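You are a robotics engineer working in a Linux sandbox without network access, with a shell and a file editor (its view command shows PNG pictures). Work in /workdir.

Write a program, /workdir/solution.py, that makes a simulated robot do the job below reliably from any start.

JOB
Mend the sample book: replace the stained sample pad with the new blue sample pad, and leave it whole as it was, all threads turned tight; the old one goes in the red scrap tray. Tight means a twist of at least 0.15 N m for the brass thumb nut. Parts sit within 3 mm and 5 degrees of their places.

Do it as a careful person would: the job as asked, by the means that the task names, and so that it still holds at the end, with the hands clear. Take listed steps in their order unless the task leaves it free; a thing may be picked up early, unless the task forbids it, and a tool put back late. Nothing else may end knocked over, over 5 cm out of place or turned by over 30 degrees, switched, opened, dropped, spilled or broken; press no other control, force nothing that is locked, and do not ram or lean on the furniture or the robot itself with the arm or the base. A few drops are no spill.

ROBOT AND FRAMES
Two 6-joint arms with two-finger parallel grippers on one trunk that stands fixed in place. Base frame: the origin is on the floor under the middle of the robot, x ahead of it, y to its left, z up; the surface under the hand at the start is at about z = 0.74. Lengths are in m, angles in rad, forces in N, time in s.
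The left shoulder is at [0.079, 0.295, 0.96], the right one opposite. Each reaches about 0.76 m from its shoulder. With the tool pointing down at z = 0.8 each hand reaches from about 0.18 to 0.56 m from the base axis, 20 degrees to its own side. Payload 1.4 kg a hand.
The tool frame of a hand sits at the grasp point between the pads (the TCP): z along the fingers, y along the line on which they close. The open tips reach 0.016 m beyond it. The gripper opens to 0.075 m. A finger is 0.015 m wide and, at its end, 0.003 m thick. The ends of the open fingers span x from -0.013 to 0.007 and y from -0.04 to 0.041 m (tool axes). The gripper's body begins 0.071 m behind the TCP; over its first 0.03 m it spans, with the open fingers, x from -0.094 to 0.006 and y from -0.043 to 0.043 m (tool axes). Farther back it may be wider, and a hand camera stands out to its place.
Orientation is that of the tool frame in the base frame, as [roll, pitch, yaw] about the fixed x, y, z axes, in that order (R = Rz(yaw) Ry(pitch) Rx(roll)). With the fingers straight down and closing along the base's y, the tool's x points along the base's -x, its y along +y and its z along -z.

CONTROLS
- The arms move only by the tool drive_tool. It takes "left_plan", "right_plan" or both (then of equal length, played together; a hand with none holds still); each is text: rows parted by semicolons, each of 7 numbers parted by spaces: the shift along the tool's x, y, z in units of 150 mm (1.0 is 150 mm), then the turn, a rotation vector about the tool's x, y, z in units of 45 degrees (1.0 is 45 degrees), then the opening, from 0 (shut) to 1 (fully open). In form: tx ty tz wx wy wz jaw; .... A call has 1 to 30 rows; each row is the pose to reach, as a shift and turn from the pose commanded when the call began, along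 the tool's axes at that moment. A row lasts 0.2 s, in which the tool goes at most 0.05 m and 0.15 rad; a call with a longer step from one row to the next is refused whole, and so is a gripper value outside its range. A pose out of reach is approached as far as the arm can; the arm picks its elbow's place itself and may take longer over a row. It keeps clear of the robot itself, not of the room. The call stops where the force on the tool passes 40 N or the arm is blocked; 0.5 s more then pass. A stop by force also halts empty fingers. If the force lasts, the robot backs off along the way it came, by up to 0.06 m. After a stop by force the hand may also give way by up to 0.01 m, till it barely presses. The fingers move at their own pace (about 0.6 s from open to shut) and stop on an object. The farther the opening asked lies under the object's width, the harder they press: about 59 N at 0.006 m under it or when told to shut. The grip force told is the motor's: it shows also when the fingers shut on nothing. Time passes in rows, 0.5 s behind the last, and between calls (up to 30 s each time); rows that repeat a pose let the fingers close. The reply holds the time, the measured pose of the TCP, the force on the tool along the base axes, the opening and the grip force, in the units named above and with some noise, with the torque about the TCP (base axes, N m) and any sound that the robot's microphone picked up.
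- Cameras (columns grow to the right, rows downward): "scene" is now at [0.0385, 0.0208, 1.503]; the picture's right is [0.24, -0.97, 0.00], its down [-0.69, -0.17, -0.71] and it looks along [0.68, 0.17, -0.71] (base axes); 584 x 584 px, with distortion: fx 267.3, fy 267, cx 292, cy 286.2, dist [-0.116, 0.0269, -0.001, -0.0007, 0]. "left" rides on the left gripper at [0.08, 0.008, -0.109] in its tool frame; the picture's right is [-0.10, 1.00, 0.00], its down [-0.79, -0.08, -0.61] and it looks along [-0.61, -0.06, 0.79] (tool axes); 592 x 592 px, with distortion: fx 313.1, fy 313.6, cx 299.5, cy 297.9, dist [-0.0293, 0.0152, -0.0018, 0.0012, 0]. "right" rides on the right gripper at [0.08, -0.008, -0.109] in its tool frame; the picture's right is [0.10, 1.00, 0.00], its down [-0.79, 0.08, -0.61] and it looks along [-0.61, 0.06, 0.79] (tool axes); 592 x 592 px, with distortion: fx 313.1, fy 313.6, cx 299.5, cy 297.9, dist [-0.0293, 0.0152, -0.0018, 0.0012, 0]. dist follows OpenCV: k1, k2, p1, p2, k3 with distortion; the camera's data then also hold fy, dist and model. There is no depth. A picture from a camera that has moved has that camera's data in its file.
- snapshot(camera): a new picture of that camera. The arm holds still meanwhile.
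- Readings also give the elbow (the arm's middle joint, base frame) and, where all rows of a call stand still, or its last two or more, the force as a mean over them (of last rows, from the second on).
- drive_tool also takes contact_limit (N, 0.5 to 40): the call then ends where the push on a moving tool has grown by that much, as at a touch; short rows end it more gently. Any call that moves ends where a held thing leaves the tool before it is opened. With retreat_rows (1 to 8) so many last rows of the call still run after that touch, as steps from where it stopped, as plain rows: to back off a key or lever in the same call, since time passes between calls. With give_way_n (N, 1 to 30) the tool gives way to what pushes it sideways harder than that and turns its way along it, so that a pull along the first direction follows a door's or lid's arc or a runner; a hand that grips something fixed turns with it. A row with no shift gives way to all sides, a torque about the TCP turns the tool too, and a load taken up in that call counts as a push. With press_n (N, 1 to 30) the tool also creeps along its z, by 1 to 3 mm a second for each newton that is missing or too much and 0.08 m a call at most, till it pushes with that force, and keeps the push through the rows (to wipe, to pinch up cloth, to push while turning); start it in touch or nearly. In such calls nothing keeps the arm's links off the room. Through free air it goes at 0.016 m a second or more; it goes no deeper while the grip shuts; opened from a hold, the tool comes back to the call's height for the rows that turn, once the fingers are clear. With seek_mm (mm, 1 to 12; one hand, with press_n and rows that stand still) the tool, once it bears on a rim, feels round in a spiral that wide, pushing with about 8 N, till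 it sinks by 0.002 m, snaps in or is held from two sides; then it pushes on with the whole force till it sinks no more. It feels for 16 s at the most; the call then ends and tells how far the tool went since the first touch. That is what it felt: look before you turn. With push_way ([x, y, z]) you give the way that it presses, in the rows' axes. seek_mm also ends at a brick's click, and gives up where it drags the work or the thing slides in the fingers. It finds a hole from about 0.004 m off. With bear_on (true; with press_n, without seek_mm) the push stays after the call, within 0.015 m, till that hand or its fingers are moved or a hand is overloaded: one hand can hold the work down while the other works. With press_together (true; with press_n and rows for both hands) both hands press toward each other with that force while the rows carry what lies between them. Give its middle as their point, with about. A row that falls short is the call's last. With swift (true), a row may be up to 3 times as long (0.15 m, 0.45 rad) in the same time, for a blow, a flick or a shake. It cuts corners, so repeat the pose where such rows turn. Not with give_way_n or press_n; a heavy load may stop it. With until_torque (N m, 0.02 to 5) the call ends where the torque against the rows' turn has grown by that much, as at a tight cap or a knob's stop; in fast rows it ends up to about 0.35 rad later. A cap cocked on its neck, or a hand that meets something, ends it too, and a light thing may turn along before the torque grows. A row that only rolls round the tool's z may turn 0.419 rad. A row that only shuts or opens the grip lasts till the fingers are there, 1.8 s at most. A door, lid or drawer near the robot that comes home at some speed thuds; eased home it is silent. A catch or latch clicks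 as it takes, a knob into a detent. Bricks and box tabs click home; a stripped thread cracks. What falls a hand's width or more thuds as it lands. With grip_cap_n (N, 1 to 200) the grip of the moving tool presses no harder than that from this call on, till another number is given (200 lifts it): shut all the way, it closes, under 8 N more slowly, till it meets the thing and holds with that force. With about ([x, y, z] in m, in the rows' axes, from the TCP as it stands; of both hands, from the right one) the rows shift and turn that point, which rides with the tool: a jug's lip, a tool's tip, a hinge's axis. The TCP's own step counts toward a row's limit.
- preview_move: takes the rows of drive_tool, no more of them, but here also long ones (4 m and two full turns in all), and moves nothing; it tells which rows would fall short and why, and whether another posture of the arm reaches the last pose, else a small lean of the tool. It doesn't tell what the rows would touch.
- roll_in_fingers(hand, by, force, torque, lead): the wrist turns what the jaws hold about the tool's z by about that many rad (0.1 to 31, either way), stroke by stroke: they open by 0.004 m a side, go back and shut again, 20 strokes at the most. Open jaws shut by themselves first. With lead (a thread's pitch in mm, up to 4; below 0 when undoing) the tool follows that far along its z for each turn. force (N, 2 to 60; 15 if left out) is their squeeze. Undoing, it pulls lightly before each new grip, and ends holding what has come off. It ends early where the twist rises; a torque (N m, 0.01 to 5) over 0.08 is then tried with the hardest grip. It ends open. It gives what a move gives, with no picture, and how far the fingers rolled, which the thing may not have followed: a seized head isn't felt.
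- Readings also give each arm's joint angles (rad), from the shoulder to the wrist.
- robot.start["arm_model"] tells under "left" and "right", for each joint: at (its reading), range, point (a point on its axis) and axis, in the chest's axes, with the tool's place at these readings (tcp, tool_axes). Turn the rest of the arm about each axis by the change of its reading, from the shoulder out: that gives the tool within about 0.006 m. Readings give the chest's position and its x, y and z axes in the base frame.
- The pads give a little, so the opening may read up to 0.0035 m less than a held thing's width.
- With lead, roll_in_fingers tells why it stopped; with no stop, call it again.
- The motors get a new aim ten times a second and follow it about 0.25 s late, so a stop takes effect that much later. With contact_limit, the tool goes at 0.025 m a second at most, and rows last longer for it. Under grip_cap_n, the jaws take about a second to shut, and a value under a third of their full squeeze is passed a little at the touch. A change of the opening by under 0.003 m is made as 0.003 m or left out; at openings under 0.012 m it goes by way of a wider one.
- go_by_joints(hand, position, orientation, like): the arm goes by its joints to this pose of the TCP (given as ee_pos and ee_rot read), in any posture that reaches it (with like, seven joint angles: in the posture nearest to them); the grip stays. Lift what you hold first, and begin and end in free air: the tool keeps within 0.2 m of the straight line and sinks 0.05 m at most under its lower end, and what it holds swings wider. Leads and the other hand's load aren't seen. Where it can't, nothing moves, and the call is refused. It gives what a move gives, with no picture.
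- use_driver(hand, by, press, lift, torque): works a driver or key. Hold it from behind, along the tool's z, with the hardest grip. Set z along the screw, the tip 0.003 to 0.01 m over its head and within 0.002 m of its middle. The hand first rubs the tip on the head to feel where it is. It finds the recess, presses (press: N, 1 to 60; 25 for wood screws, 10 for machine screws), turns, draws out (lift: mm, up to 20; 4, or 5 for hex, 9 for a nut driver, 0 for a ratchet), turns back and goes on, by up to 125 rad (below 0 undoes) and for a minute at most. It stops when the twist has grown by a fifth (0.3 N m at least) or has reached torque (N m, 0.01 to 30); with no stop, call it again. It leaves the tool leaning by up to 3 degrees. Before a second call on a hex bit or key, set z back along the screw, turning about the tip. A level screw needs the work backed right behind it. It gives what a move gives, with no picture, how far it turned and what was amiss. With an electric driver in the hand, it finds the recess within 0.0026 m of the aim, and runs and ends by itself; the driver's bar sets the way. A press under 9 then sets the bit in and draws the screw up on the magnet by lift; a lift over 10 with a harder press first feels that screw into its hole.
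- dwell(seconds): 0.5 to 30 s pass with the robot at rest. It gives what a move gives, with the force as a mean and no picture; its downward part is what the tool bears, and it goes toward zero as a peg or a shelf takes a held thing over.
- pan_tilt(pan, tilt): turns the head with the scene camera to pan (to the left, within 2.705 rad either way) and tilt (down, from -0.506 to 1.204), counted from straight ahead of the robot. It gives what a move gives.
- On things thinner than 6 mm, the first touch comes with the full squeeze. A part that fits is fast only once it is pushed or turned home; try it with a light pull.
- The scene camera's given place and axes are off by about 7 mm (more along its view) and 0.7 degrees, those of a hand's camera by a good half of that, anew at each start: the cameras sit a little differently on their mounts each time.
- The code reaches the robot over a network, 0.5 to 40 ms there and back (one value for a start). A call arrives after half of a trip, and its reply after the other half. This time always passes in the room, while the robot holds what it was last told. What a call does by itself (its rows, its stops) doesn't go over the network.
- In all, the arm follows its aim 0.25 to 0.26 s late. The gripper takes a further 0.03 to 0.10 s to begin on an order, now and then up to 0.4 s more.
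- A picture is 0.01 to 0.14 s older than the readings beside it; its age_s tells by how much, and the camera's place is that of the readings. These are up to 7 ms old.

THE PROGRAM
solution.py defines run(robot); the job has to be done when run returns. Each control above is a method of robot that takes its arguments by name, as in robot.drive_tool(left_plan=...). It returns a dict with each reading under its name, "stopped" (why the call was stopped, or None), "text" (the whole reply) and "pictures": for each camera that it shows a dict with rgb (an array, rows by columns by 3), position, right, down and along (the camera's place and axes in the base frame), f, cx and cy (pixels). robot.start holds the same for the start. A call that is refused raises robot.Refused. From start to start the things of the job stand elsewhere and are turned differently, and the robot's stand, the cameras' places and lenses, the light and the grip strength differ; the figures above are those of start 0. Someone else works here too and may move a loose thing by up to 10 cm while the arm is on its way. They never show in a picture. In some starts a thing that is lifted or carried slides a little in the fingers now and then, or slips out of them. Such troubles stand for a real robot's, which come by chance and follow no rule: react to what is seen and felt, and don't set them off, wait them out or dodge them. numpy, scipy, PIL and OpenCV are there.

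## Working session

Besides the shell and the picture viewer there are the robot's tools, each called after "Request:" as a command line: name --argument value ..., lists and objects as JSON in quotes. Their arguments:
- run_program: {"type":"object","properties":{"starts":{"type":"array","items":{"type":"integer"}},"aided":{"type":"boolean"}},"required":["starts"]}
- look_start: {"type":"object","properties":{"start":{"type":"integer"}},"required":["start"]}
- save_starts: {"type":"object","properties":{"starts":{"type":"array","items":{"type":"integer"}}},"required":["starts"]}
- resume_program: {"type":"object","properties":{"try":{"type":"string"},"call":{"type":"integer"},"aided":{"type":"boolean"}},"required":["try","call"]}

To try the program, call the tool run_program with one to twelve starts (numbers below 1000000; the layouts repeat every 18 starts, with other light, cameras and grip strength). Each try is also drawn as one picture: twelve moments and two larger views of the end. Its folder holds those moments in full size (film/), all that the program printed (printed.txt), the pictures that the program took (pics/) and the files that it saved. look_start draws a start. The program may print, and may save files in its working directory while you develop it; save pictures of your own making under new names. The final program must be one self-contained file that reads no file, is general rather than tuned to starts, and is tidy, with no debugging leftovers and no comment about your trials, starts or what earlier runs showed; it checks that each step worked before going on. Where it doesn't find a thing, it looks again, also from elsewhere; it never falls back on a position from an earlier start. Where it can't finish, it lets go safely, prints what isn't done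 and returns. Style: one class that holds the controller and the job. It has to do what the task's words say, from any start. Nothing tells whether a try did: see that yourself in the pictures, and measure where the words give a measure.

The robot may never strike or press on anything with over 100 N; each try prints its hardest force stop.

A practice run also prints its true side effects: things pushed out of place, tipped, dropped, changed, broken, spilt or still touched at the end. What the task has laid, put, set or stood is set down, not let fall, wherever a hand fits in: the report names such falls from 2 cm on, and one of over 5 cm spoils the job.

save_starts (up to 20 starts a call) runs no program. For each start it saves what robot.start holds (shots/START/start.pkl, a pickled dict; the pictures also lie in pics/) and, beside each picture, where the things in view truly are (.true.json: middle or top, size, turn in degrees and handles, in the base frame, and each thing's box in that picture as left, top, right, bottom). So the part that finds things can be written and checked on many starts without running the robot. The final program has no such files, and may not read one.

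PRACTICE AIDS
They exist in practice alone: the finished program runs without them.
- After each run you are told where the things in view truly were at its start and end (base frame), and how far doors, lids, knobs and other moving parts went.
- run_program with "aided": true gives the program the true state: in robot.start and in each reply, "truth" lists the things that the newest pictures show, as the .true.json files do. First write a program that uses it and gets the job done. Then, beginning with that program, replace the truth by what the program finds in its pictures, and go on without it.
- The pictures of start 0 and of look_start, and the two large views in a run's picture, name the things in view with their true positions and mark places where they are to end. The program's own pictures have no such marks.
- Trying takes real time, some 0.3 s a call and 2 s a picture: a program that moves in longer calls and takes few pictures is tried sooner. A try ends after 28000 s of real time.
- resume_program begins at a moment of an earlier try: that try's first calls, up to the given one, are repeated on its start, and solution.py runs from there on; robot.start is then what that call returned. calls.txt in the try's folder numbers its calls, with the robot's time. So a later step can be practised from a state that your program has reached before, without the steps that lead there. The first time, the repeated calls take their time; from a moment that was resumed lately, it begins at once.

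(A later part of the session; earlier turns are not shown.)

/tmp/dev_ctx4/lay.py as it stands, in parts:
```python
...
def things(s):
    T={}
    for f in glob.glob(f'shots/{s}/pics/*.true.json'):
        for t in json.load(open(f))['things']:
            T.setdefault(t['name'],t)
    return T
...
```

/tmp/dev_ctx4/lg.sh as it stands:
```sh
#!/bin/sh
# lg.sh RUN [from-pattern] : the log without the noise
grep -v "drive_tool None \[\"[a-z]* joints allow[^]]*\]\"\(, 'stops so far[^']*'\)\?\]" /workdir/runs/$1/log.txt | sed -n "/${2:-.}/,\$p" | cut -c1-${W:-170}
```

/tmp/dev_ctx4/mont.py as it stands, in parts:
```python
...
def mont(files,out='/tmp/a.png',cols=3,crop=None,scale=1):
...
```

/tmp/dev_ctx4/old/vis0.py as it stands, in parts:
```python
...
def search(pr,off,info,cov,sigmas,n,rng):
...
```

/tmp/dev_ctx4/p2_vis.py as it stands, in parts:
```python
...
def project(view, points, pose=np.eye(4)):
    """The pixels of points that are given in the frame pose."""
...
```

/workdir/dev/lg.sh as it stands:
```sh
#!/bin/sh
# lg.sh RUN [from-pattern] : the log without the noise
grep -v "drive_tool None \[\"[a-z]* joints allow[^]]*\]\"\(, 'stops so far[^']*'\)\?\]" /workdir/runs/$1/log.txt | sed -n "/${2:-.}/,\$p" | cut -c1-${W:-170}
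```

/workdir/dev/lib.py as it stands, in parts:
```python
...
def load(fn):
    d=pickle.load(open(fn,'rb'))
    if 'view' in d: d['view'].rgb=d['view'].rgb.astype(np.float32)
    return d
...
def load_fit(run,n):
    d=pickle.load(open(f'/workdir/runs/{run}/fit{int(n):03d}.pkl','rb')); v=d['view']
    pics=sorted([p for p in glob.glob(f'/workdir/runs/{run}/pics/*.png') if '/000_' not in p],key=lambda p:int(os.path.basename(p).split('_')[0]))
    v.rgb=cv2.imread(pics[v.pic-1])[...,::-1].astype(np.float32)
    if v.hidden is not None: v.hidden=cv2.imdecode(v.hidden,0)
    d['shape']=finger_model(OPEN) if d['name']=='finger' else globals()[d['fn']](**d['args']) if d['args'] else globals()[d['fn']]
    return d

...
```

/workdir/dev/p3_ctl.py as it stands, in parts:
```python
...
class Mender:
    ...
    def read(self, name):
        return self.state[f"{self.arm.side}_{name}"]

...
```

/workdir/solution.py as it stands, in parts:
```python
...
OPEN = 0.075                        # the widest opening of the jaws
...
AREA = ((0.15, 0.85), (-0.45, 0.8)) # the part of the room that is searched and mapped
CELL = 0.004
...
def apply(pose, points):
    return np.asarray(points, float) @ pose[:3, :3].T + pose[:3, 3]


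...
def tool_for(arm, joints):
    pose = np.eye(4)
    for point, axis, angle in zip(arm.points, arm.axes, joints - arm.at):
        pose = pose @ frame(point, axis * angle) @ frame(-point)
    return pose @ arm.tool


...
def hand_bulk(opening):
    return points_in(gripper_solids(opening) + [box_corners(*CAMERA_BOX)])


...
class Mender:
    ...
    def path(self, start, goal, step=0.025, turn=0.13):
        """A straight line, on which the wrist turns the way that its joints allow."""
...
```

```bash
cd /workdir; grep -n "CHECKPOINT\|^DROP\|^Setback" runs/031_start107/log.txt | head -30 | cut -c1-140; W=150 sh dev/lg.sh 031_start107 "CHECKPOINT put_on" | head -24
```

```text
35:CHECKPOINT unscrew 1 69 t121
107:DROP second nut [301. 227. 807.] book [ -9. -83.  66.]
108:Setback: the second nut slipped out of the fingers.
113:CHECKPOINT retrieve second nut 253 t381
754:CHECKPOINT unscrew 0 922 t512
829:DROP first nut [419. 294. 767.] book [-114.   20.   27.]
830:Setback: the first nut slipped out of the fingers.
835:CHECKPOINT retrieve first nut 1110 t776
842:CHECKPOINT take_off cover 1117 t793
850:DROP cover [353. 178. 818.] book [ 13. -16.  77.]
851:Setback: the cover slipped out of the fingers.
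856:CHECKPOINT retrieve cover 1136 t821
879:CHECKPOINT take_off stained pad 1164 t866
889:DROP stained pad [344. 173. 815.] book [ 19. -24.  76.]
890:Setback: the stained pad slipped out of the fingers.
895:CHECKPOINT retrieve stained pad 1189 t898
923:CHECKPOINT scrap  1218 t944
966:DROP stained pad [378. -76. 787.] book [251.  74.  47.]
967:Setback: the stained pad slipped out of the fingers.
972:CHECKPOINT retrieve stained pad 1261 t1008
990:CHECKPOINT scrap  1275 t1041
1025:CHECKPOINT put_on blue pad 1304 t1083
1051:Setback: the book can't be found.
1056:CHECKPOINT put_on blue pad 1353 t1164
1074:Setback: the book can't be found.
1079:CHECKPOINT put_on blue pad 1385 t1215
1095:Setback: the book can't be found.
1100:CHECKPOINT put_on blue pad 1415 t1264
1114:Setback: the book can't be found.
1119:CHECKPOINT put_on blue pad 1443 t1312
CHECKPOINT put_on blue pad 1304 t1083
 > find book 1305
    fit182 book share 0.47 n 17 at [315.7 -11.8 740. ] -90.4 moved [ 9.7 -4.6  0. ] [-0.  -0.1 -2.4]
    fit183 book share 0.22 n 12 at [320.2 104.  739.5] 89.8 moved [ 2.  -0.2 -0.5] [-0.  -0.1  1.8]
    fit184 book share 0.34 n 20 at [368.3 192.8 739.1] -103.7 moved [-5.6 -5.3 -0.3] [0.1 0.  1.3]
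    fit185 book share 0.50 n 17 at [315.3 -29.2 740. ] 89.6 moved [-1.3  0.4 -0. ] [-0.   0.1  1.6]
    fit186 book share 0.19 n 6 at [ 315.  -136.2  740.1] -93.5 moved [4.  3.8 0.1] [-0.1  0.   2.5]
    fit187 book share 0.36 n 14 at [315.5 -12.2 739.8] -90.3 moved [ 0.3 -0.2 -0.2] [-0.   0.   0.1]
 > slide_book  1309
    fit188 book share 0.39 n 16 at [318.5 -31.4 739.8] -90.3 moved [ 2.3  3.3 -0.2] [-0.  -0.   0.1]
    fit189 book share 0.46 n 14 at [317.6 -31.4 740. ] -90.3 moved [-0.  -0.9  0. ] [ 0.  -0.1  0. ]
   shut t1103 [319.5 -30.1 767.2] e [ 2.2 -0.9  1.2] 0.1 Fz 2.7 Tz 0.12 o 0.0555 37.6   stain [502, -155, 750] 112 0 | sampl [367, 188, 770] -104 0
   open t1115 [379.8 198.2 766.9] e [-1.  -2.1 -1.2] 0.0 Fz -0.1 Tz 0.01 o 0.0749 0.2   brass [418, 290, 747] 90 0 | sampl [368, 351, 770] -85 0
 > find book 1325
    fit190 book share 0.29 n 18 at [372.7 194.3 740.1] 72.6 moved [-2.7 -3.8  0.1] [ 0.2 -0.   0.6]
    fit191 book share 0.29 n 18 at [372.8 194.3 740.1] -107.4 moved [ 5.1 -3.9  0.1] [-0.1  0.   0.3]
 > survey  1327
    fit192 book share 0.34 n 19 at [377.  206.2 740. ] 72.1 moved [ 9.9 -4.1  0. ] [0.1 0.  0.1]
    fit193 book share 0.33 n 19 at [377.  206.1 739.8] 72.1 moved [ 1.  -2.8 -0.2] [0.1 0.  0.1]
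    fit194 book share 0.32 n 18 at [372.7 201.4 740. ] 72.3 moved [-3.5 -4.  -0. ] [ 0.1 -0.   0.3]
    fit195 book share 0.16 n 6 at [336.8 108.2 740. ] 64.7 moved [ 1.4 -6.9 -0. ] [0.  0.1 0.7]
    fit196 book share 0.22 n 14 at [388.7 299.8 739.7] 87.9 moved [-2.3  1.3 -0.3] [-0.   0.  -0.1]
    fit197 book share 0.07 n 4 at [797.6 609.8 740.3] 105.6 moved [-4.9 -2.5  0.3] [0.  0.  1.6]
    fit198 book share 0.39 n 20 at [374.7 199.  740. ] 72.4 moved [ 2.4 -4.2  0. ] [-0.   0.   0.4]
```

View /workdir/runs/031_start107/film.png

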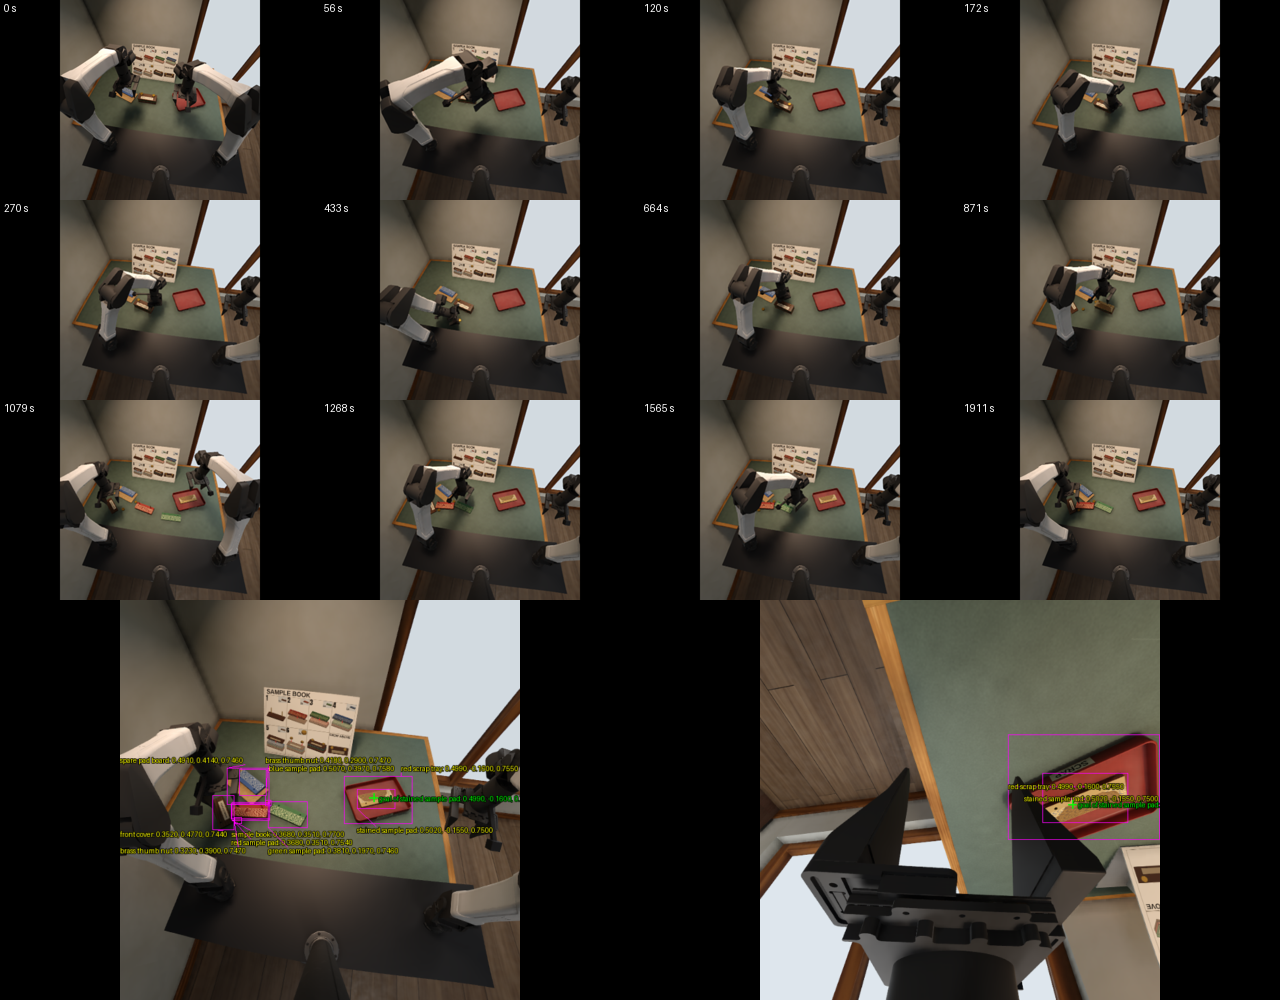

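```bash
cd /workdir; sed -n 879,930p runs/031_start107/log.txt | cut -c1-170
```

```text
CHECKPOINT take_off stained pad 1164 t866
 > find book 1164
    fit091 book share 0.63 n 39 at [373.  187.8 740.7] -104.8 moved [-2.   0.7  0.7] [ 0.5 -0.1 -0.8]
    fit092 book share 0.28 n 12 at [434.  353.3 740. ] -110.5 moved [-0.8  6.2 -0. ] [-0.1 -0.  -6.5]
    fit093 book share 0.61 n 37 at [372.8 187.8 740.9] -104.8 moved [-2.   0.5  0. ] [ 0.5 -0.   0.2]
    fit094 book share 0.85 n 38 at [372.  186.7 741.5] -104.8 moved [ 1.2 -0.7  1.5] [-0.  -0.2 -0.1]
    fit095 book share 0.79 n 28 at [372.  185.8 739.4] -104.9 moved [ 0.9  0.2 -0.6] [ 0.  -0.2 -0.1]
    fit096 book share 0.79 n 28 at [372.  186.  739.4] -105.0 moved [-0.2 -0.  -0.6] [ 0.  -0.1 -0. ]
   shut t882 [371.6 185.2 789.9] e [ 1.1  0.4 -0.3] 0.3 Fz 0.2 Tz -0.02 o 0.0555 57.1   stain [373, 187, 778] -104 0 | sampl [374, 187, 770] -104 0
 > lift_off stained pad 1178
DROP stained pad [344. 173. 815.] book [ 19. -24.  76.]
Setback: the stained pad slipped out of the fingers.
SETBACK 1182 ['mend:1807', 'work:1720', 'take_off:1446', 'lift_off:1462', 'peek:1477', 'carry:1922', 'carry:930', 'move:899', 'fake:1920', 'check_load:881']
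 > free_hand  1183
   open t890 [344.1 173.1 834.2] e [-1.2  1.7 -1.7] 0.0 Fz -1.1 Tz -0.02 o 0.0209 0.1   stain [368, 189, 804] -104 10 | sampl [371, 188, 770] -104 0
   open t897 [292.9 358.9 939.2] e [ 0.3 -0.3 -0.8] 0.0 Fz -0.2 Tz -0.01 o 0.0749 0.0   brass [336, 358, 747] 117 0 | sampl [371, 188, 770] -104 0
CHECKPOINT retrieve stained pad 1189 t898
 > find stained pad 1189
    preview 1193 every row is in reach
    preview 1194 every row is in reach
    solid stained pad 0.92 [366.7 189.4 807.3] 76 173
      solid7 truth [([368, 189, 804], -104.0, 10)]
    fit097 pale share 0.70 n 39 at [367.8 188.8 799. ] -104.2 moved [ 0.3  0.3 -2.4] [ 3.2  0.2 -0.1]
    fit098 pale share 0.80 n 45 at [369.3 189.  798.6] -103.8 moved [-0.3  1.6 -3. ] [3.9 0.3 0.2]
    fit099 pale share 0.78 n 44 at [368.4 189.6 799.7] -104.2 moved [-0.7  0.7 -1.7] [ 3.5 -0.3 -0.1]
    fit100 pale share 0.53 n 29 at [368.7 190.2 802.6] 75.6 moved [ 1.3 -1.2  1.1] [-2.1 -1.9 -0.6]
    fit101 pale share 0.63 n 35 at [369.2 189.1 798.6] 76.1 moved [ 0.3 -1.5 -3. ] [-3.8 -0.3  0.2]
    fit102 pale share 0.59 n 33 at [367.1 186.4 800.7] 76.3 moved [-2.8 -0.4 -0.7] [-2.6 -1.5  0.2]
 > pick stained pad 1198
    fit103 pale share 0.84 n 47 at [369.  189.8 799.2] -103.9 moved [-0.6 -0.4  0.6] [-0.3 -0.4 -0. ]
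    fit104 pale share 0.83 n 38 at [368.4 188.9 799. ] -104.0 moved [ 1.  -0.4 -0.1] [ 0.1 -0.  -0.1]
   shut t927 [366.1 190.8 815.3] e [ 1.7 -0.5  2.2] 0.2 Fz 0.8 Tz 0.04 o 0.0555 56.6   stain [368, 189, 804] -104 10 | sampl [370, 188, 770] -104 0
    fit105 pale share 0.81 n 28 at [364.5 191.6 810.7] -104.0 moved [-0.4  0.   0.4] [0.  0.  0.2]
    fit106 pale share 0.81 n 28 at [364.5 191.6 810.7] -104.0 moved [-0.4  0.   0.4] [0.  0.  0.2]
 > set_down  1209
   open t939 [318.8 -30.7 774.9] e [ 0.9 -1.4  2.5] -0.0 Fz -0.2 Tz 0.01 o 0.0749 0.0   stain [322, -28, 758] -89 0 | sampl [367, 188, 770] -104 0
 > find stained pad 1215
    fit107 pale share 0.35 n 18 at [328.8 -47.6 739.6] -89.2 moved [-0.   2.  -0.4] [ 0.2  0.5 -1.2]
    fit108 pale share 0.11 n 4 at [318.8  54.4 741. ] 97.9 moved [-2.   0.2  1. ] [-0.1  0.1  1.9]
    fit109 pale share 0.37 n 20 at [326.9 -29.  743.3] -89.6 moved [-2.6  8.2  3.3] [-0.  -0.3  0.4]
    fit110 pale share 0.36 n 19 at [328.7 -47.6 739.8] -89.1 moved [-0.  -0.1  0.2] [0.1 0.2 0.1]
    fit111 pale share 0.55 n 28 at [323.3 -35.5 751.7] -89.7 moved [-12.2  -5.2  12.1] [ 4.2 -0.9 -0.4]
    fit112 pale share 0.37 n 20 at [326.8 -29.1 743.6] -89.7 moved [ 0.  -0.1  0.3] [-0.1 -0.1 -0. ]
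    fit113 pale share 0.85 n 43 at [320.3 -30.1 758.6] -89.9 moved [ 1.1 -6.7 15.2] [ 0.3 -0.6 -0.3]
CHECKPOINT scrap  1218 t944
 > find stained pad 1220
    fit114 pale share 0.86 n 45 at [318.9 -24.9 752. ] -87.0 moved [-1.3 -5.3 12. ] [-0.4  1.2  1. ]
    fit115 pale share 0.39 n 13 at [316.6  78.2 745.5] -87.8 moved [-0.4 -3.7  5.5] [ 0.8 -1.5  0.2]
    fit116 pale share 0.86 n 45 at [318.8 -24.9 752.2] -87.0 moved [-5.2 -1.5 -6.2] [-0.9  2.   2.9]
    fit117 pale share 0.86 n 45 at [318.8 -24.9 752.2] -87.0 moved [ 0.  -0.1  0.1] [-0.2 -0.  -0. ]
    fit118 pale share 0.86 n 45 at [318.8 -24.9 752.2] -87.0 moved [ 0.  -0.1  0.2] [-0.2 -0.1 -0. ]
    fit119 pale share 0.43 n 14 at [315.   74.3 749.7] -88.7 moved [ 3.9 -1.6  4.2] [-1.5 -2.4 -0.9]
```

```bash
cd /workdir; sed -n 113,754p runs/031_start107/log.txt | grep -v preview | cut -c1-150 | head -30;  sed -n 113,754p runs/031_start107/log.txt | grep preview | cut -c1-110 | sed 's/preview [0-9]*//' | sort | uniq -c | sort -rn | head -5
```

```text
CHECKPOINT retrieve second nut 253 t381
 > find second nut 253
    solid second nut 0.96 [264.2 205.6 749.8] 73 167
      solid1 truth [([409, 236, 799], -107.0, 0), ([266, 204, 747], 24.0, 180)]
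    hole 0.92
    hole 0.91
    hole 0.72
    solid second nut 0.96 [264.4 204.7 746.8] 174 3
      solid2 truth [([409, 236, 799], -107.0, 0), ([266, 204, 747], 24.0, 180)]
    hole 0.96
    hole 0.93
    hole 0.95
 > pick second nut 764
   shut t440 [260.4 211.1 756.4] e [ 2.7 -4.6  6.3] 0.1 Fz 11.0 Tz -0.01 o 0.0236 57.3   brass [265, 203, 747] 24 180 | sampl [379, 193, 770] -107 0
 > set_down  775
   open t452 [335.8 359.3 765.1] e [ 0.1 -0.4  0.8] -0.0 Fz -0.5 Tz 0.03 o 0.0441 0.1   brass [337, 353, 752] 136 90 | sampl [379, 193, 770] -107 0
 > find second nut 781
   open t460 [328.7 374.3 820. ] e [-1.2 -0.4 -1.2] 0.1 Fz -0.3 Tz -0.01 o 0.0749 0.1   brass [337, 353, 752] 136 90 | sampl [379, 193, 770] -107 0
    solid second nut 0.94 [336.1 355.1 752.8] 135 88
      solid3 truth [([409, 236, 799], -107.0, 0), ([337, 353, 752], 136.0, 90)]
 > pick second nut 900
   shut t482 [330.9 350.8 762.7] e [ 0.1 -0.3  0.5] 0.2 Fz 2.8 Tz -0.03 o 0.0232 56.1   brass [337, 354, 752] 136 90 | sampl [379, 193, 770] -107 0
 > set_down  905
   open t492 [335.4 358.2 761.7] e [ 0.7 -0.6  1.4] -0.3 Fz -4.2 Tz 0.01 o 0.0441 0.1   brass [336, 358, 747] 117 0 | sampl [379, 193, 770] -107 0
 > find second nut 911
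   open t500 [326.3 373.3 810.4] e [-0.1 -0.3 -0.3] -0.2 Fz -0.2 Tz -0.03 o 0.0749 0.0   brass [336, 358, 747] 117 0 | sampl [379, 193, 770] -107 0
    solid second nut 0.97 [334.4 360.  747.5] 6 3
      solid4 truth [([409, 236, 799], -107.0, 0), ([336, 358, 747], 117.0, 0)]
    hole 0.02
    hole 0.14
    323      every row is in reach
     41      left hand would fall short: row 5, 6, 7 (row 5: the arm would meet the robot's body; short
     28      left hand would fall short: row 6, 7, 8 (row 6: the arm would meet the robot's body; short
     25      left hand would fall short: row 4 (row 4: the arm would meet the robot's body; short by 0.
     24      left hand would fall short: row 5 (row 5: the arm would meet the robot's body; short by 0.
```

```bash
cd /workdir; ls runs/031_start107 | grep v_set | head -8 | tr '\n' ' '; sed -n 1,40p dev/lib.py; cat dev/fits.py; grep "calib " runs/031_start107/log.txt; grep "finger share" runs/031_start107/log.txt
```

```text
v_setback0.pkl v_setback0.png v_setback1.pkl v_setback1.png v_setback10.pkl v_setback10.png v_setback11.pkl v_setback11.png import sys,pickle,glob,json,os,re; sys.path.insert(0,'/workdir/dev')
exec(''.join(open(f'/workdir/dev/{f}.py').read() for f in('p1_geom','p2_vis','p2b_find')))
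from mont import mont
np.set_printoptions(precision=3,suppress=True,linewidth=200)
def load(fn):
    d=pickle.load(open(fn,'rb'))
    if 'view' in d: d['view'].rgb=d['view'].rgb.astype(np.float32)
    return d
def ortho(view,pose,hx,hy,res=.0002,z=0):
    x,y=np.meshgrid(np.arange(-hx,hx,res),np.arange(hy,-hy,-res))
    return sample(view.rgb,project(view,np.stack([x,y,0*x+z],-1),pose)).clip(0,255).astype(np.uint8)
BOARDS={2:(.616,.388,-82),3:(.639,.371,-80),4:(.634,.51,-92),13:(.59,.375,-96),14:(.61,.372,-79),16:(.635,.351,-96)}
def truths(run):
    from lay import things
    s=int(run.split('start')[-1])%18
    T={n:upright(t['centre'][:2]+[t['centre'][2]-t['size'][2]/2],np.radians(t['yaw'])) for n,t in things(s).items() if 'centre' in t}
    if s in BOARDS: T['spare pad board']=upright((*BOARDS[s][:2],TABLE),np.radians(BOARDS[s][2]))
    return T
RUNS=sorted(glob.glob('/workdir/runs/019_*')+glob.glob('/workdir/runs/02[01]_*'))
_s=open('/workdir/dev/dbg.py').read(); exec(_s[_s.index('def draw_fit'):_s.index('def fit_edges')])

def load_fit(run,n):
    d=pickle.load(open(f'/workdir/runs/{run}/fit{int(n):03d}.pkl','rb')); v=d['view']
    pics=sorted([p for p in glob.glob(f'/workdir/runs/{run}/pics/*.png') if '/000_' not in p],key=lambda p:int(os.path.basename(p).split('_')[0]))
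    v.rgb=cv2.imread(pics[v.pic-1])[...,::-1].astype(np.float32)
    if v.hidden is not None: v.hidden=cv2.imdecode(v.hidden,0)
    d['shape']=finger_model(OPEN) if d['name']=='finger' else globals()[d['fn']](**d['args']) if d['args'] else globals()[d['fn']]
    return d

def pics_of(run): return sorted([p for p in glob.glob(f'/workdir/runs/{run}/pics/*.png') if '/000_' not in p],key=lambda p:int(os.path.basename(p).split('_')[0]))
def load_solid(run,n):
    d=pickle.load(open(f'/workdir/runs/{run}/solid{n}.pkl','rb')); pics=pics_of(run)
    for v in d['views']: v.rgb=cv2.imread(pics[v.pic-1])[...,::-1].astype(np.float32); v.hidden=cv2.imdecode(v.hidden,0)
    shape={'cover':cover_model,'blue pad':blue_pad_model,'stained pad':pale_pad_model}.get(d['name'],nut_model)
    d['thing']=thing_of(d['name'],d['size'],shape,[Patch(*p) for p in d['patches']],pose=d['pose'])
    if 'inland' not in d:
        free=pickle.load(open(sorted(glob.glob(f'/workdir/runs/{run}/ck_*.pkl'))[0],'rb'))['simple']['free']
        d['inland']=cv2.distanceTransform(cv2.fillConvexPoly(free.copy(),cv2.convexHull(cv2.findNonZero(free)),1),cv2.DIST_L2,5)*CELL
    d['places']=lambda p:sample(d['inland'],cells_of(p))>.006
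    return d
"""crops round fits: fits.py dir half scale cols [raw] n n n"""
exec(open('/workdir/dev/lib.py').read())
d,half,scale,cols=sys.argv[1],int(sys.argv[2]),float(sys.argv[3]),int(sys.argv[4]); ims=[]; raw=False
for n in sys.argv[5:]:
    if n=='raw': raw=not raw; continue
    if not n.isdigit(): d=n; continue
    f=load_fit(d,n); im=draw_fit(f['view'],None if raw else f['pose'],f['shape'],None if raw else f['guess'])
    u,v=(project(f['view'],np.array([0,0,.04 if f['name']=='book' else .007]),f['pose']).clip(half,im.shape[0]//2-half)*2).astype(int)
    im=cv2.resize(im[v-2*half:v+2*half,u-2*half:u+2*half],None,fx=scale/2,fy=scale/2,interpolation=cv2.INTER_AREA if scale<2 else cv2.INTER_CUBIC)
    im=(255*(im/255)**.8).astype(np.uint8)
    cv2.putText(im,d[4:]+' '+n,(3,14),0,.5,(255,255,0)); ims.append(im)
mont(ims,cols=cols)
calib 6 [ 0.   -0.42  1.54  1.67 -0.52  1.16] [ 0.0136  0.0023  0.0027 -0.0055 -0.0061  0.0231] 14.033538364820611
calib 6 [-0.01 -0.39  1.13  2.1  -0.43  0.95] [ 0.0135  0.0019  0.0021  0.0012  0.0013 -0.0061] 10.447156655585353
calib 6 [-0.03  0.2   1.48 -1.13 -1.21 -2.17] [ 0.0019  0.0017 -0.0052  0.0044  0.0023 -0.0425] 12.742955829044044
    fit001 finger share 0.92 n 39 at [-0.1 -0.5  4.3] -0.3 moved [-0.1 -0.5  4.3] [ 0.   0.1 -0.3]
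    fit002 finger share 0.92 n 39 at [ 1.9  0.8 -2.4] 0.0 moved [ 1.9  0.8 -2.4] [-0.1 -0.1  0. ]
```

```bash
cd /workdir; cat > /tmp/m.py <<'E'
exec(open('/workdir/dev/lib.py').read())
r='031_start107'
ims=[]
for n in (96,97,98,99,104,105):
    f=load_fit(r,n); im=f['view'].rgb.astype(np.uint8); u,v=project(f['view'],np.array([0,0,.03 if n==96 else 0]),f['pose']).clip(170,592-170).astype(int)
    im=(255*(im[v-170:v+170,u-170:u+170]/255)**.7).astype(np.uint8); cv2.putText(im,str(n),(3,14),0,.5,(255,255,0)); ims.append(im)
mont(ims,cols=3)
E
python3 /tmp/m.py
```

```text
(no output)
```

View /tmp/a.png

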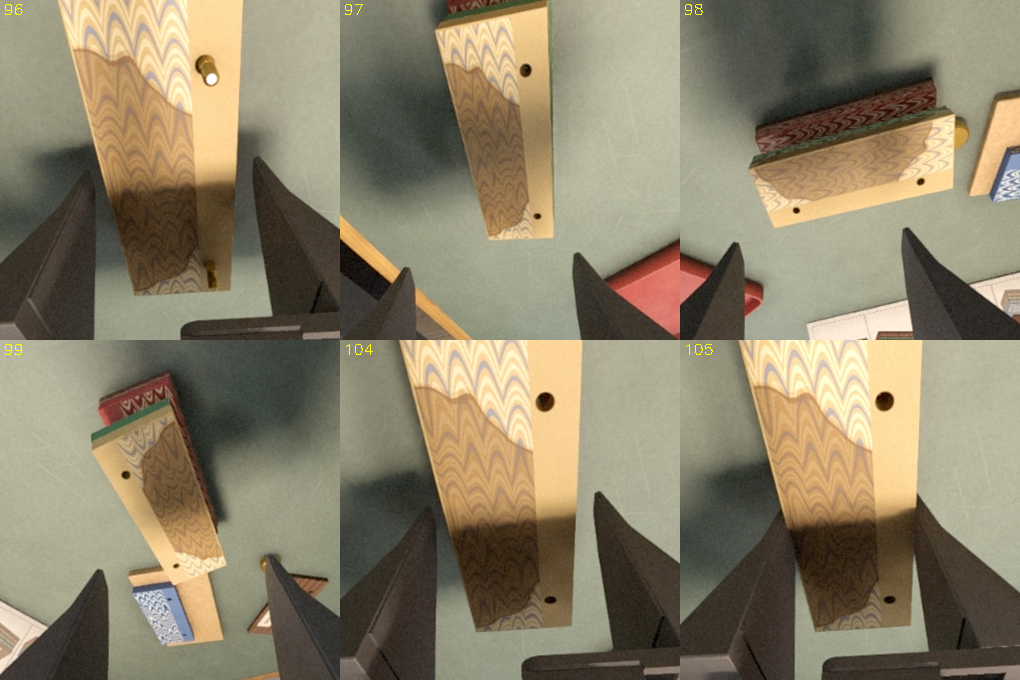

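```bash
cd /workdir; grep -n "CHECKPOINT\|^DROP" runs/031_start83/log.txt | head -8 | cut -c1-140; n=$(grep -n "^DROP" runs/031_start83/log.txt | tail -1 | cut -d: -f1); tail -n +$n runs/031_start83/log.txt | grep -v preview | head -36 | cut -c1-330
```

```text
35:CHECKPOINT unscrew 1 75 t127
107:DROP second nut [352. 187. 814.] book [ 26. -32.  74.]
113:CHECKPOINT retrieve second nut 245 t375
200:CHECKPOINT unscrew 0 352 t457
272:DROP first nut [402. 293. 809.] book [-95.  -7.  69.]
278:CHECKPOINT retrieve first nut 527 t711
298:CHECKPOINT retrieve first nut 555 t760
314:CHECKPOINT retrieve first nut 565 t775
DROP first nut [402. 293. 809.] book [-95.  -7.  69.]
Setback: the first nut slipped out of the fingers.
SETBACK 520 ['mend:1807', 'work:1718', 'unscrew:1603', 'lift_off:1471', 'put_aside:1288', 'set_down:1268', 'carry:1922', 'carry:930', 'move:899', 'fake:1920', 'check_load:881']
 > free_hand  521
   open t704 [401.4 294.5 828.7] e [ 1.1 -1.1  1.5] -0.3 Fz 0.8 Tz 0.02 o 0.0209 0.1   front [387, 199, 788] -103 0 | sampl [387, 198, 770] -103 0
   open t710 [293.7 359.1 939.2] e [ 1.2 -0.1 -0.8] -0.0 Fz -0.2 Tz 0.02 o 0.075 0.0   brass [322, 355, 747] -140 0 | sampl [387, 198, 770] -103 0
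CHECKPOINT retrieve first nut 527 t711
 > find first nut 527
    solid first nut 0.00 [229.8 392.8 803. ] 31 135
      solid4 truth [([366, 724, 752], 93.0, 90), ([322, 355, 747], -140.0, 0)]
 > survey  533
   !! 546 drive_tool None ['the left forearm leant on something, up to 17 N']
   !! 547 drive_tool stopped in row 3 (left hand): the arm was blocked (forearm on something outside); the commanded pose is now the measured one ['the left forearm leant on something, up to 42 N', 'hardest press of base, trunk or arm so far: 40 N']
   !! 548 dwell None ['hardest press of base, trunk or arm so far: 40 N']
Setback: the left arm stopped short: stopped in row 3 (left hand): the arm was blocked (forearm on something outside); the commanded pose is now the measured one.
SETBACK 548 ['mend:1807', 'work:1715', 'retrieve:1770', 'find:1123', 'inspect:1072', 'look_at:1063', 'travel:907', 'move:899', 'drive:1895', 'drive:873']
 > free_hand  549
   !! 550 drive_tool None ['hardest press of base, trunk or arm so far: 40 N']
   open t752 [317.7 654.6 846.4] e [ 3.1  4.3 -1.2] 0.0 Fz 0.0 Tz 0.04 o 0.075 0.0   brass [366, 724, 752] 93 90 | sampl [387, 198, 770] -103 0
   !! 551 drive_tool None ['hardest press of base, trunk or arm so far: 40 N']
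   !! 552 drive_tool None ['hardest press of base, trunk or arm so far: 40 N']
   !! 553 go_by_joints None ['hardest press of base, trunk or arm so far: 40 N']
   !! 554 drive_tool None ['hardest press of base, trunk or arm so far: 40 N']
   open t759 [292.2 360.5 939.1] e [-0.3  1.2 -0.9] 0.2 Fz 0.6 Tz 0.01 o 0.075 0.0   brass [322, 355, 747] -140 0 | sampl [387, 198, 770] -103 0
   !! 555 drive_tool None ['hardest press of base, trunk or arm so far: 40 N']
CHECKPOINT retrieve first nut 555 t760
 > find first nut 555
   !! 557 drive_tool stopped in row 22 (left hand): the arm was blocked (forearm on something outside); the commanded pose is now the measured one ['the left forearm leant on something, up to 40 N', 'hardest press of base, trunk or arm so far: 40 N']
   !! 558 dwell None ['hardest press of base, trunk or arm so far: 40 N']
Setback: the left arm stopped short: stopped in row 22 (left hand): the arm was blocked (forearm on something outside); the commanded pose is now the measured one.
SETBACK 558 ['mend:1807', 'work:1715', 'retrieve:1770', 'find:1116', 'inspect:1072', 'look_at:1063', 'travel:907', 'move:899', 'drive:1895', 'drive:873']
 > free_hand  559
   !! 560 drive_tool None ['hardest press of base, trunk or arm so far: 40 N']
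   open t767 [312.7 648.8 839.5] e [ 0.7  0.8 -0.7] 0.0 Fz 0.9 Tz 0.03 o 0.075 0.0   brass [366, 724, 752] 93 90 | sampl [387, 198, 770] -103 0
   !! 561 drive_tool None ['hardest press of base, trunk or arm so far: 40 N']
   !! 562 drive_tool None ['hardest press of base, trunk or arm so far: 40 N']
```

View /workdir/runs/031_start83/film.png

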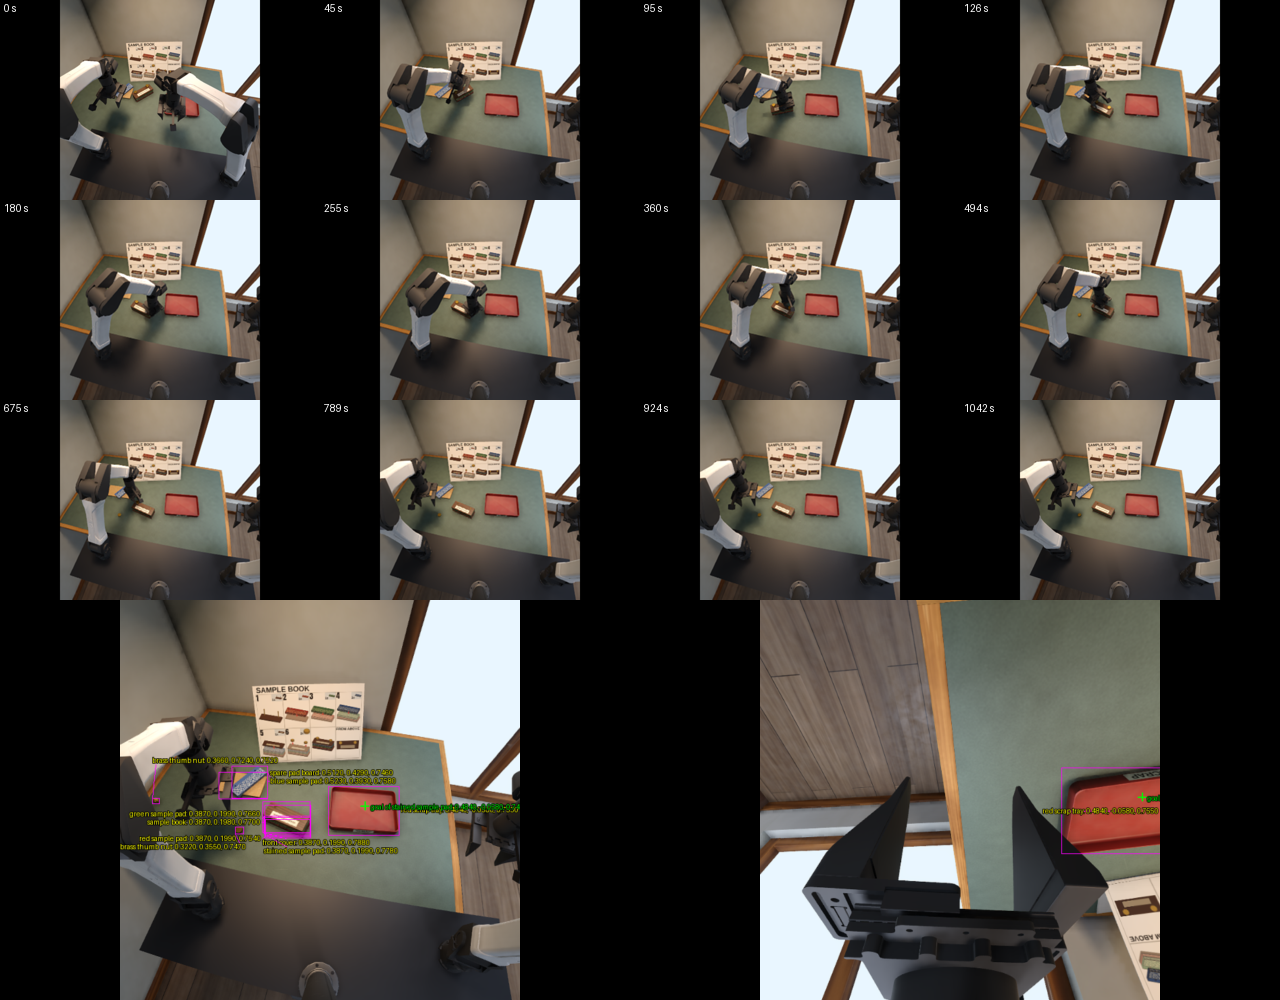

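```bash
cd /workdir; cat > /tmp/w.py <<'E'
import sys,pickle,re,glob; sys.path.insert(0,'/workdir')
import os; os.chdir('/tmp')
from solution import *
for r in sorted(glob.glob('/workdir/runs/031_*')+glob.glob('/workdir/runs/029_*'),key=lambda r:int(r.split('start')[-1])%18):
    c=pickle.load(open(sorted(glob.glob(r+'/ck_*.pkl'),key=lambda p:int(p.split('_')[-1][:-4]))[0],'rb')); inl=c['simple']['inland']; arm=c['simple']['left']
    ends=[AREA[1][0]+CELL*np.nonzero(inl[int((x-AREA[0][0])/CELL)])[0].max() for x in (0.27,0.35,0.45,0.55,0.65)]
    L=np.loadtxt(r+'/lag.txt'); L=L[np.abs(L[:,7]-L[:,19])<0.02]
    P=[tool_for(arm,j) for j in L[:,7:13]]
    w=np.array([apply(p,arm.wrist) for p in P]); b=max(apply(p,hand_bulk(OPEN))[:,1].max() for p in P)
    print(r[-12:],int(r.split('start')[-1])%18,np.round(ends,2),'wrist',w[w[:,1].argmax()].round(3),'bulk',round(b,3))
E
python3 /tmp/w.py; grep -l "leant on" runs/0[23]*/log.txt
```

```text
/031_start90 0 [0.67 0.75 0.77 0.77 0.77] wrist [0.393 0.522 0.924] bulk 0.6
/031_start91 1 [0.66 0.73 0.77 0.77 0.77] wrist [0.427 0.468 0.88 ] bulk 0.559
/031_start92 2 [0.67 0.73 0.73 0.73 0.73] wrist [0.312 0.459 0.916] bulk 0.563
runs/031_start83/log.txtTraceback (most recent call last):
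  File "/tmp/w.py", line 6, in <module>
    ends=[AREA[1][0]+CELL*np.nonzero(inl[int((x-AREA[0][0])/CELL)])[0].max() for x in (0.27,0.35,0.45,0.55,0.65)]
                          ~~~~~~~~~~~~~~~~~~~~~~~~~~~~~~~~~~~~~~~~~~~~~~~~^^
    return umr_maximum(a, axis, None, out, keepdims, initial, where)
ValueError: zero-size array to reduction operation maximum which has no identity
```

```bash
cd /workdir; W=160 sh dev/lg.sh 031_start90 "CHECKPOINT put_on" | grep -v preview | head -48
```

```text
CHECKPOINT put_on blue pad 669 t958
 > find book 670
    fit149 book share 0.50 n 28 at [384.8 185.8 740.4] 74.2 moved [ 1.  -0.9  0.4] [ 0.  -0.   2.2]
    fit150 book share 0.15 n 9 at [414.3 287.9 740.1] 73.6 moved [2.1 2.1 0.1] [0.  0.1 1.6]
    fit151 book share 0.46 n 26 at [385.1 186.8 740.4] -105.9 moved [0.9 5.8 0. ] [-0.   0.  -0.5]
 > find blue pad 672
    fit152 blue share 0.35 n 19 at [635.3 445.8 751.3] 112.4 moved [ 1.5 -6.3 -0.7] [0.3 0.3 0.4]
    fit153 blue share 0.11 n 4 at [572.6 526.4 750.8] 126.7 moved [ 0.5  6.4 -1.2] [-0.1 -0.1 -1.3]
    fit154 blue share 0.28 n 16 at [638.4 452.4 737.6] 111.6 moved [-1.6  0.2 -2.4] [ 0.2  0.5 -0.4]
    fit155 blue share 0.14 n 5 at [700.3 375.6 741.1] 159.4 moved [ 2.2 -0.9  1.1] [-0.1 -0.1 -0.6]
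    fit156 blue share 0.26 n 14 at [619.8 439.  753.5] 112.6 moved [1.8 1.6 1.5] [0.4 0.  0.6]
    fit157 blue share 0.36 n 19 at [635.5 445.9 751. ] 112.2 moved [ 0.  -0.2 -0.3] [ 0.2  0.2 -0.2]
    fit158 blue share 0.64 n 36 at [631.4 444.8 750. ] 113.3 moved [ 0.6  4.  -1.4] [12.  -0.8  1. ]
    fit159 blue share 0.29 n 16 at [640.6 454.4 735.2] 111.5 moved [ 1.1 -2.8 -2.4] [-0.3  0.3 -0.1]
    fit160 blue share 0.63 n 35 at [631.5 444.8 749.9] 113.3 moved [-4.7  9.3 12.3] [12.  -0.8  1.7]
    fit161 blue share 0.27 n 14 at [622.4 440.6 753.5] -67.6 moved [-0.5  3.   0. ] [-0.   0.  -0.2]
    fit162 blue share 0.53 n 30 at [631.2 444.6 750.1] -66.8 moved [-0.8 12.6 -3.3] [-11.7   0.6   0.7]
 > drag_clear blue pad 674
   shut t974 [590.8 428.4 834.5] e [-0.5 -2.  -0.1] -0.3 Fz -0.2 Tz 0.0 o 0.0 45.4   blue  [631, 443, 752] 113 13 | sampl [385, 189, 770] -106 0
   drag t989 [621.1 436.9 778.7] e [12.5  1.1  1.7] -0.8 Fz 1.6 Tz 0.03 o 0.0 44.9   blue  [630, 440, 754] 110 6 | sampl [385, 189, 770] -106 0
   drag t991 [595.3 429.5 770.4] e [ 0.4  1.5 -8.3] -0.2 Fz 2.2 Tz 0.0 o 0.0 45.5   blue  [626, 437, 746] 103 0 | sampl [385, 189, 770] -106 0
   drag t992 [588.5 425.8 768.1] e [ 7.2  5.8 -2.3] -0.2 Fz 1.6 Tz -0.08 o 0.0 45.1   blue  [626, 437, 746] 103 0 | sampl [385, 189, 770] -106 0
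 > find blue pad 695
   open t1003 [577.1 420.5 832.3] e [-0.7 -1.3 -3. ] -0.1 Fz 0.5 Tz -0.02 o 0.0751 0.1   blue  [626, 437, 746] 103 0 | sampl [385, 189, 770] -106 0
    fit163 blue share 0.67 n 32 at [627.2 439.1 744. ] 103.2 moved [  1.3 -10.7  -8. ] [-0.3 -0.6 -0.8]
    fit164 blue share 0.13 n 4 at [677.6 356.3 752.5] -32.1 moved [-3.6 -1.   0.5] [ 0.1 -0.  -0.1]
    fit165 blue share 0.53 n 21 at [627.6 439.4 743.7] -76.2 moved [0.7 2.4 3.7] [ 0.   0.7 -4.2]
    fit166 blue share 0.22 n 7 at [690.3 362.5 741.4] 151.9 moved [ 0.5 -3.4  1.4] [ 0.  -0.1 -0.1]
    fit167 blue share 0.15 n 8 at [595.2 431.4 748.6] 111.8 moved [ 6.2  3.5 -2.2] [-0.3 -0.  -1.5]
    fit168 blue share 0.69 n 33 at [627.4 439.1 743.8] 103.4 moved [ 0.  -0.2 -0.2] [-0.1 -0.3  0.2]
    fit169 blue share 0.70 n 33 at [627.5 439.2 743.8] 103.5 moved [ 0.  -0.2 -0.2] [-0.1 -0.4  0.4]
    fit170 blue share 0.69 n 33 at [627.4 439.2 743.8] 103.5 moved [-0.2  0.3  0.2] [-0.3 -0.2 -0.3]
    fit171 blue share 0.69 n 33 at [627.5 439.2 743.8] 103.5 moved [-0.2  0.2  0.1] [-0.4 -0.3 -0.3]
    fit172 blue share 0.22 n 7 at [689.8 363.3 741.9] 152.7 moved [ 0.7 -0.5  0.5] [-0.  -0.1  0.8]
    fit173 blue share 0.22 n 7 at [689.1 364.1 741.3] 153.5 moved [ 1.7 -0.9 -0. ] [ 0.2 -1.3  1.6]
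 > drag_clear blue pad 698
   shut t1005 [577.6 421.1 832.9] e [-0.3 -0.7 -2.4] -0.1 Fz 0.7 Tz 0.01 o 0.0 45.1   blue  [626, 437, 746] 103 0 | sampl [385, 189, 770] -106 0
   drag t1016 [620.9 435.6 770.5] e [11.5  4.8  0.5] 0.2 Fz 2.8 Tz -0.02 o 0.0 45.8   blue  [625, 437, 746] 103 0 | sampl [385, 189, 770] -106 0
   drag t1018 [605.3 427.9 770.4] e [ 9.5  4.9 -0.1] -0.2 Fz 3.6 Tz -0.04 o 0.0 45.4   blue  [616, 433, 746] 108 0 | sampl [385, 189, 770] -106 0
   drag t1020 [591.7 420.4 770.3] e [ 9.5  5.4 -0.1] -0.4 Fz 2.7 Tz -0.02 o 0.0 45.4   blue  [614, 432, 746] 107 0 | sampl [385, 189, 770] -106 0
 > find blue pad 715
   open t1030 [572.4 416.2 824.7] e [-1.4 -0.2 -4.5] -0.0 Fz 0.2 Tz -0.02 o 0.0751 0.1   blue  [614, 432, 746] 107 0 | sampl [385, 189, 770] -106 0
    fit174 blue share 0.42 n 16 at [616.6 429.  754.5] -73.7 moved [6.7 5.6 2.5] [ 0.3  0.3 -1.7]
    fit175 blue share 0.13 n 4 at [673.5 354.7 752.8] -33.2 moved [-0.3  1.1  0.8] [ 0.2 -0.  -1.2]
    fit176 blue share 0.44 n 17 at [625.6 437.6 741.5] -72.8 moved [1.5 4.2 1.5] [-0.1  0.2 -0.8]
    fit177 blue share 0.13 n 4 at [683.9 355.3 740.1] 154.0 moved [-0.   2.7  0.1] [0.1 0.1 2. ]
    fit178 blue share 0.28 n 15 at [597.9 427.6 743.7] 107.0 moved [ 5.7 -2.1 -0.2] [-0.3 -0.2  3.4]
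    fit179 blue share 0.45 n 17 at [616.7 429.  754.5] -73.6 moved [ 0.   0.1 -0. ] [0.3 0.2 0.1]
```

```bash
cd /workdir; sed -i 's/ends=\[AREA\[1\]\[0\]+CELL\*np.nonzero(inl\[int((x-AREA\[0\]\[0\])\/CELL)\])\[0\].max()/ends=[AREA[1][0]+CELL*np.nonzero(inl[int((x-AREA[0][0])\/CELL)])[0].max(initial=0)/' /tmp/w.py; python3 /tmp/w.py; cat > /tmp/mv.py <<'E'
exec(open('/workdir/dev/lib.py').read())
from lay import things
for r in sorted(glob.glob('/workdir/runs/02[2-9]_*')+glob.glob('/workdir/runs/031_*')):
    s=int(r.split('start')[-1].split('_')[0]); T=things(s%18)
    try: L=open(r+'/log.txt').read()
    except: continue
    out=[]
    for key,name in (('blue ','blue sample pad'),('sampl','sample book'),('red s','red scrap tray')):
        g=re.search(key+r' \[(-?\d+), (-?\d+), (\d+)\] (-?\d+) (\d+)',L)
        if g and name in T:
            d=np.array([int(g[1]),int(g[2])])-np.array(T[name]['centre'][:2])*1e3
            if norm(d)>25 and 'calibrate_joints book' in L: out.append((key,d.round(),g[3],g[4],g[5]))
    if 'calibrate_joints book' in L: print(r.split('/')[-1],out or '',end='; ')
E
python3 /tmp/mv.py
```

```text
/031_start90 0 [0.67 0.75 0.77 0.77 0.77] wrist [0.393 0.522 0.924] bulk 0.6
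/031_start91 1 [0.66 0.73 0.77 0.77 0.77] wrist [0.427 0.468 0.88 ] bulk 0.559
/031_start92 2 [0.67 0.73 0.73 0.73 0.73] wrist [0.312 0.459 0.916] bulk 0.563
/031_start93 3 [-0.45  0.72  0.72  0.72  0.72] wrist [0.498 0.526 1.01 ] bulk 0.643
/031_start94 4 [-0.45  0.74  0.8   0.8   0.8 ] wrist [0.536 0.597 0.93 ] bulk 0.72
/029_start94 4 [-0.45  0.74  0.8   0.8   0.8 ] wrist [0.534 0.591 0.928] bulk 0.719
/031_start95 5 [0.66 0.73 0.77 0.77 0.77] wrist [0.457 0.588 1.005] bulk 0.702
/031_start96 6 [0.2  0.72 0.72 0.72 0.72] wrist [0.509 0.473 0.999] bulk 0.586
/029_start79 7 [0.67 0.73 0.73 0.73 0.73] wrist [0.329 0.511 1.02 ] bulk 0.637
/031_start80 8 [-0.45  0.63  0.63  0.62  0.62] wrist [0.365 0.42  0.978] bulk 0.556
/029_start80 8 [-0.45  0.63  0.63  0.62  0.62] wrist [0.426 0.461 0.861] bulk 0.524
/029_start81 9 [0.67 0.72 0.72 0.72 0.72] wrist [0.341 0.494 0.875] bulk 0.531
/029_start82 10 [0.67 0.74 0.8  0.8  0.8 ] wrist [0.54  0.484 1.003] bulk 0.576
/031_start83 11 [0.67 0.75 0.78 0.78 0.78] wrist [0.294 0.712 0.994] bulk 0.782
/029_start83 11 [0.67 0.74 0.77 0.77 0.77] wrist [0.353 0.456 0.859] bulk 0.519
/029_start84 12 [0.67 0.75 0.77 0.77 0.77] wrist [0.358 0.485 1.055] bulk 0.618
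031_start103 13 [-0.45  0.73  0.73  0.73  0.73] wrist [0.292 0.488 0.876] bulk 0.555
/029_start85 13 [-0.45  0.73  0.73  0.73  0.73] wrist [0.275 0.489 0.857] bulk 0.617
/029_start86 14 [-0.45  0.72  0.72  0.72  0.72] wrist [0.362 0.503 1.025] bulk 0.636
/029_start87 15 [0.67 0.73 0.73 0.73 0.72] wrist [0.348 0.527 1.02 ] bulk 0.648
/031_start88 16 [-0.45  0.67  0.67  0.67  0.67] wrist [0.416 0.45  0.883] bulk 0.521
/029_start88 16 [-0.45  0.68  0.68  0.68  0.67] wrist [0.456 0.484 0.879] bulk 0.576
031_start107 17 [0.67 0.73 0.73 0.73 0.73] wrist [0.547 0.554 1.007] bulk 0.657
/029_start89 17 [0.67 0.73 0.73 0.73 0.72] wrist [0.326 0.511 1.026] bulk 0.642
022_start9 ; 023_start1 ; 023_start10 ; 023_start9 ; 027_start54 ; 027_start55 ; 027_start56 ; 027_start57 ; 027_start58 ; 027_start59 ; 027_start60 ; 027_start61 ; 027_start62 ; 027_start65 ; 027_start66 ; 027_start67 ; 028_start63 ; 028_start64 ; 028_start68 ; 028_start69 ; 028_start70 ; 028_start71 ; 028_start72 ; 028_start73 ; 028_start74 ; 028_start75 ; 028_start76 ; 028_start78 ; 029_start79 ; 029_start80 ; 029_start81 ; 029_start82 ; 029_start83 ; 029_start84 ; 029_start85 ; 029_start86 ; 029_start87 ; 029_start88 ; 029_start89 ; 029_start94 ; 031_start103 ; 031_start107 [('blue ', array([ 5., 25.]), '758', '58', '0')]; 031_start80 ; 031_start83 ; 031_start88 ; 031_start90 ; 031_start91 ; 031_start92 ; 031_start93 ; 031_start94 ; 031_start95 ; 031_start96 ; 
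```

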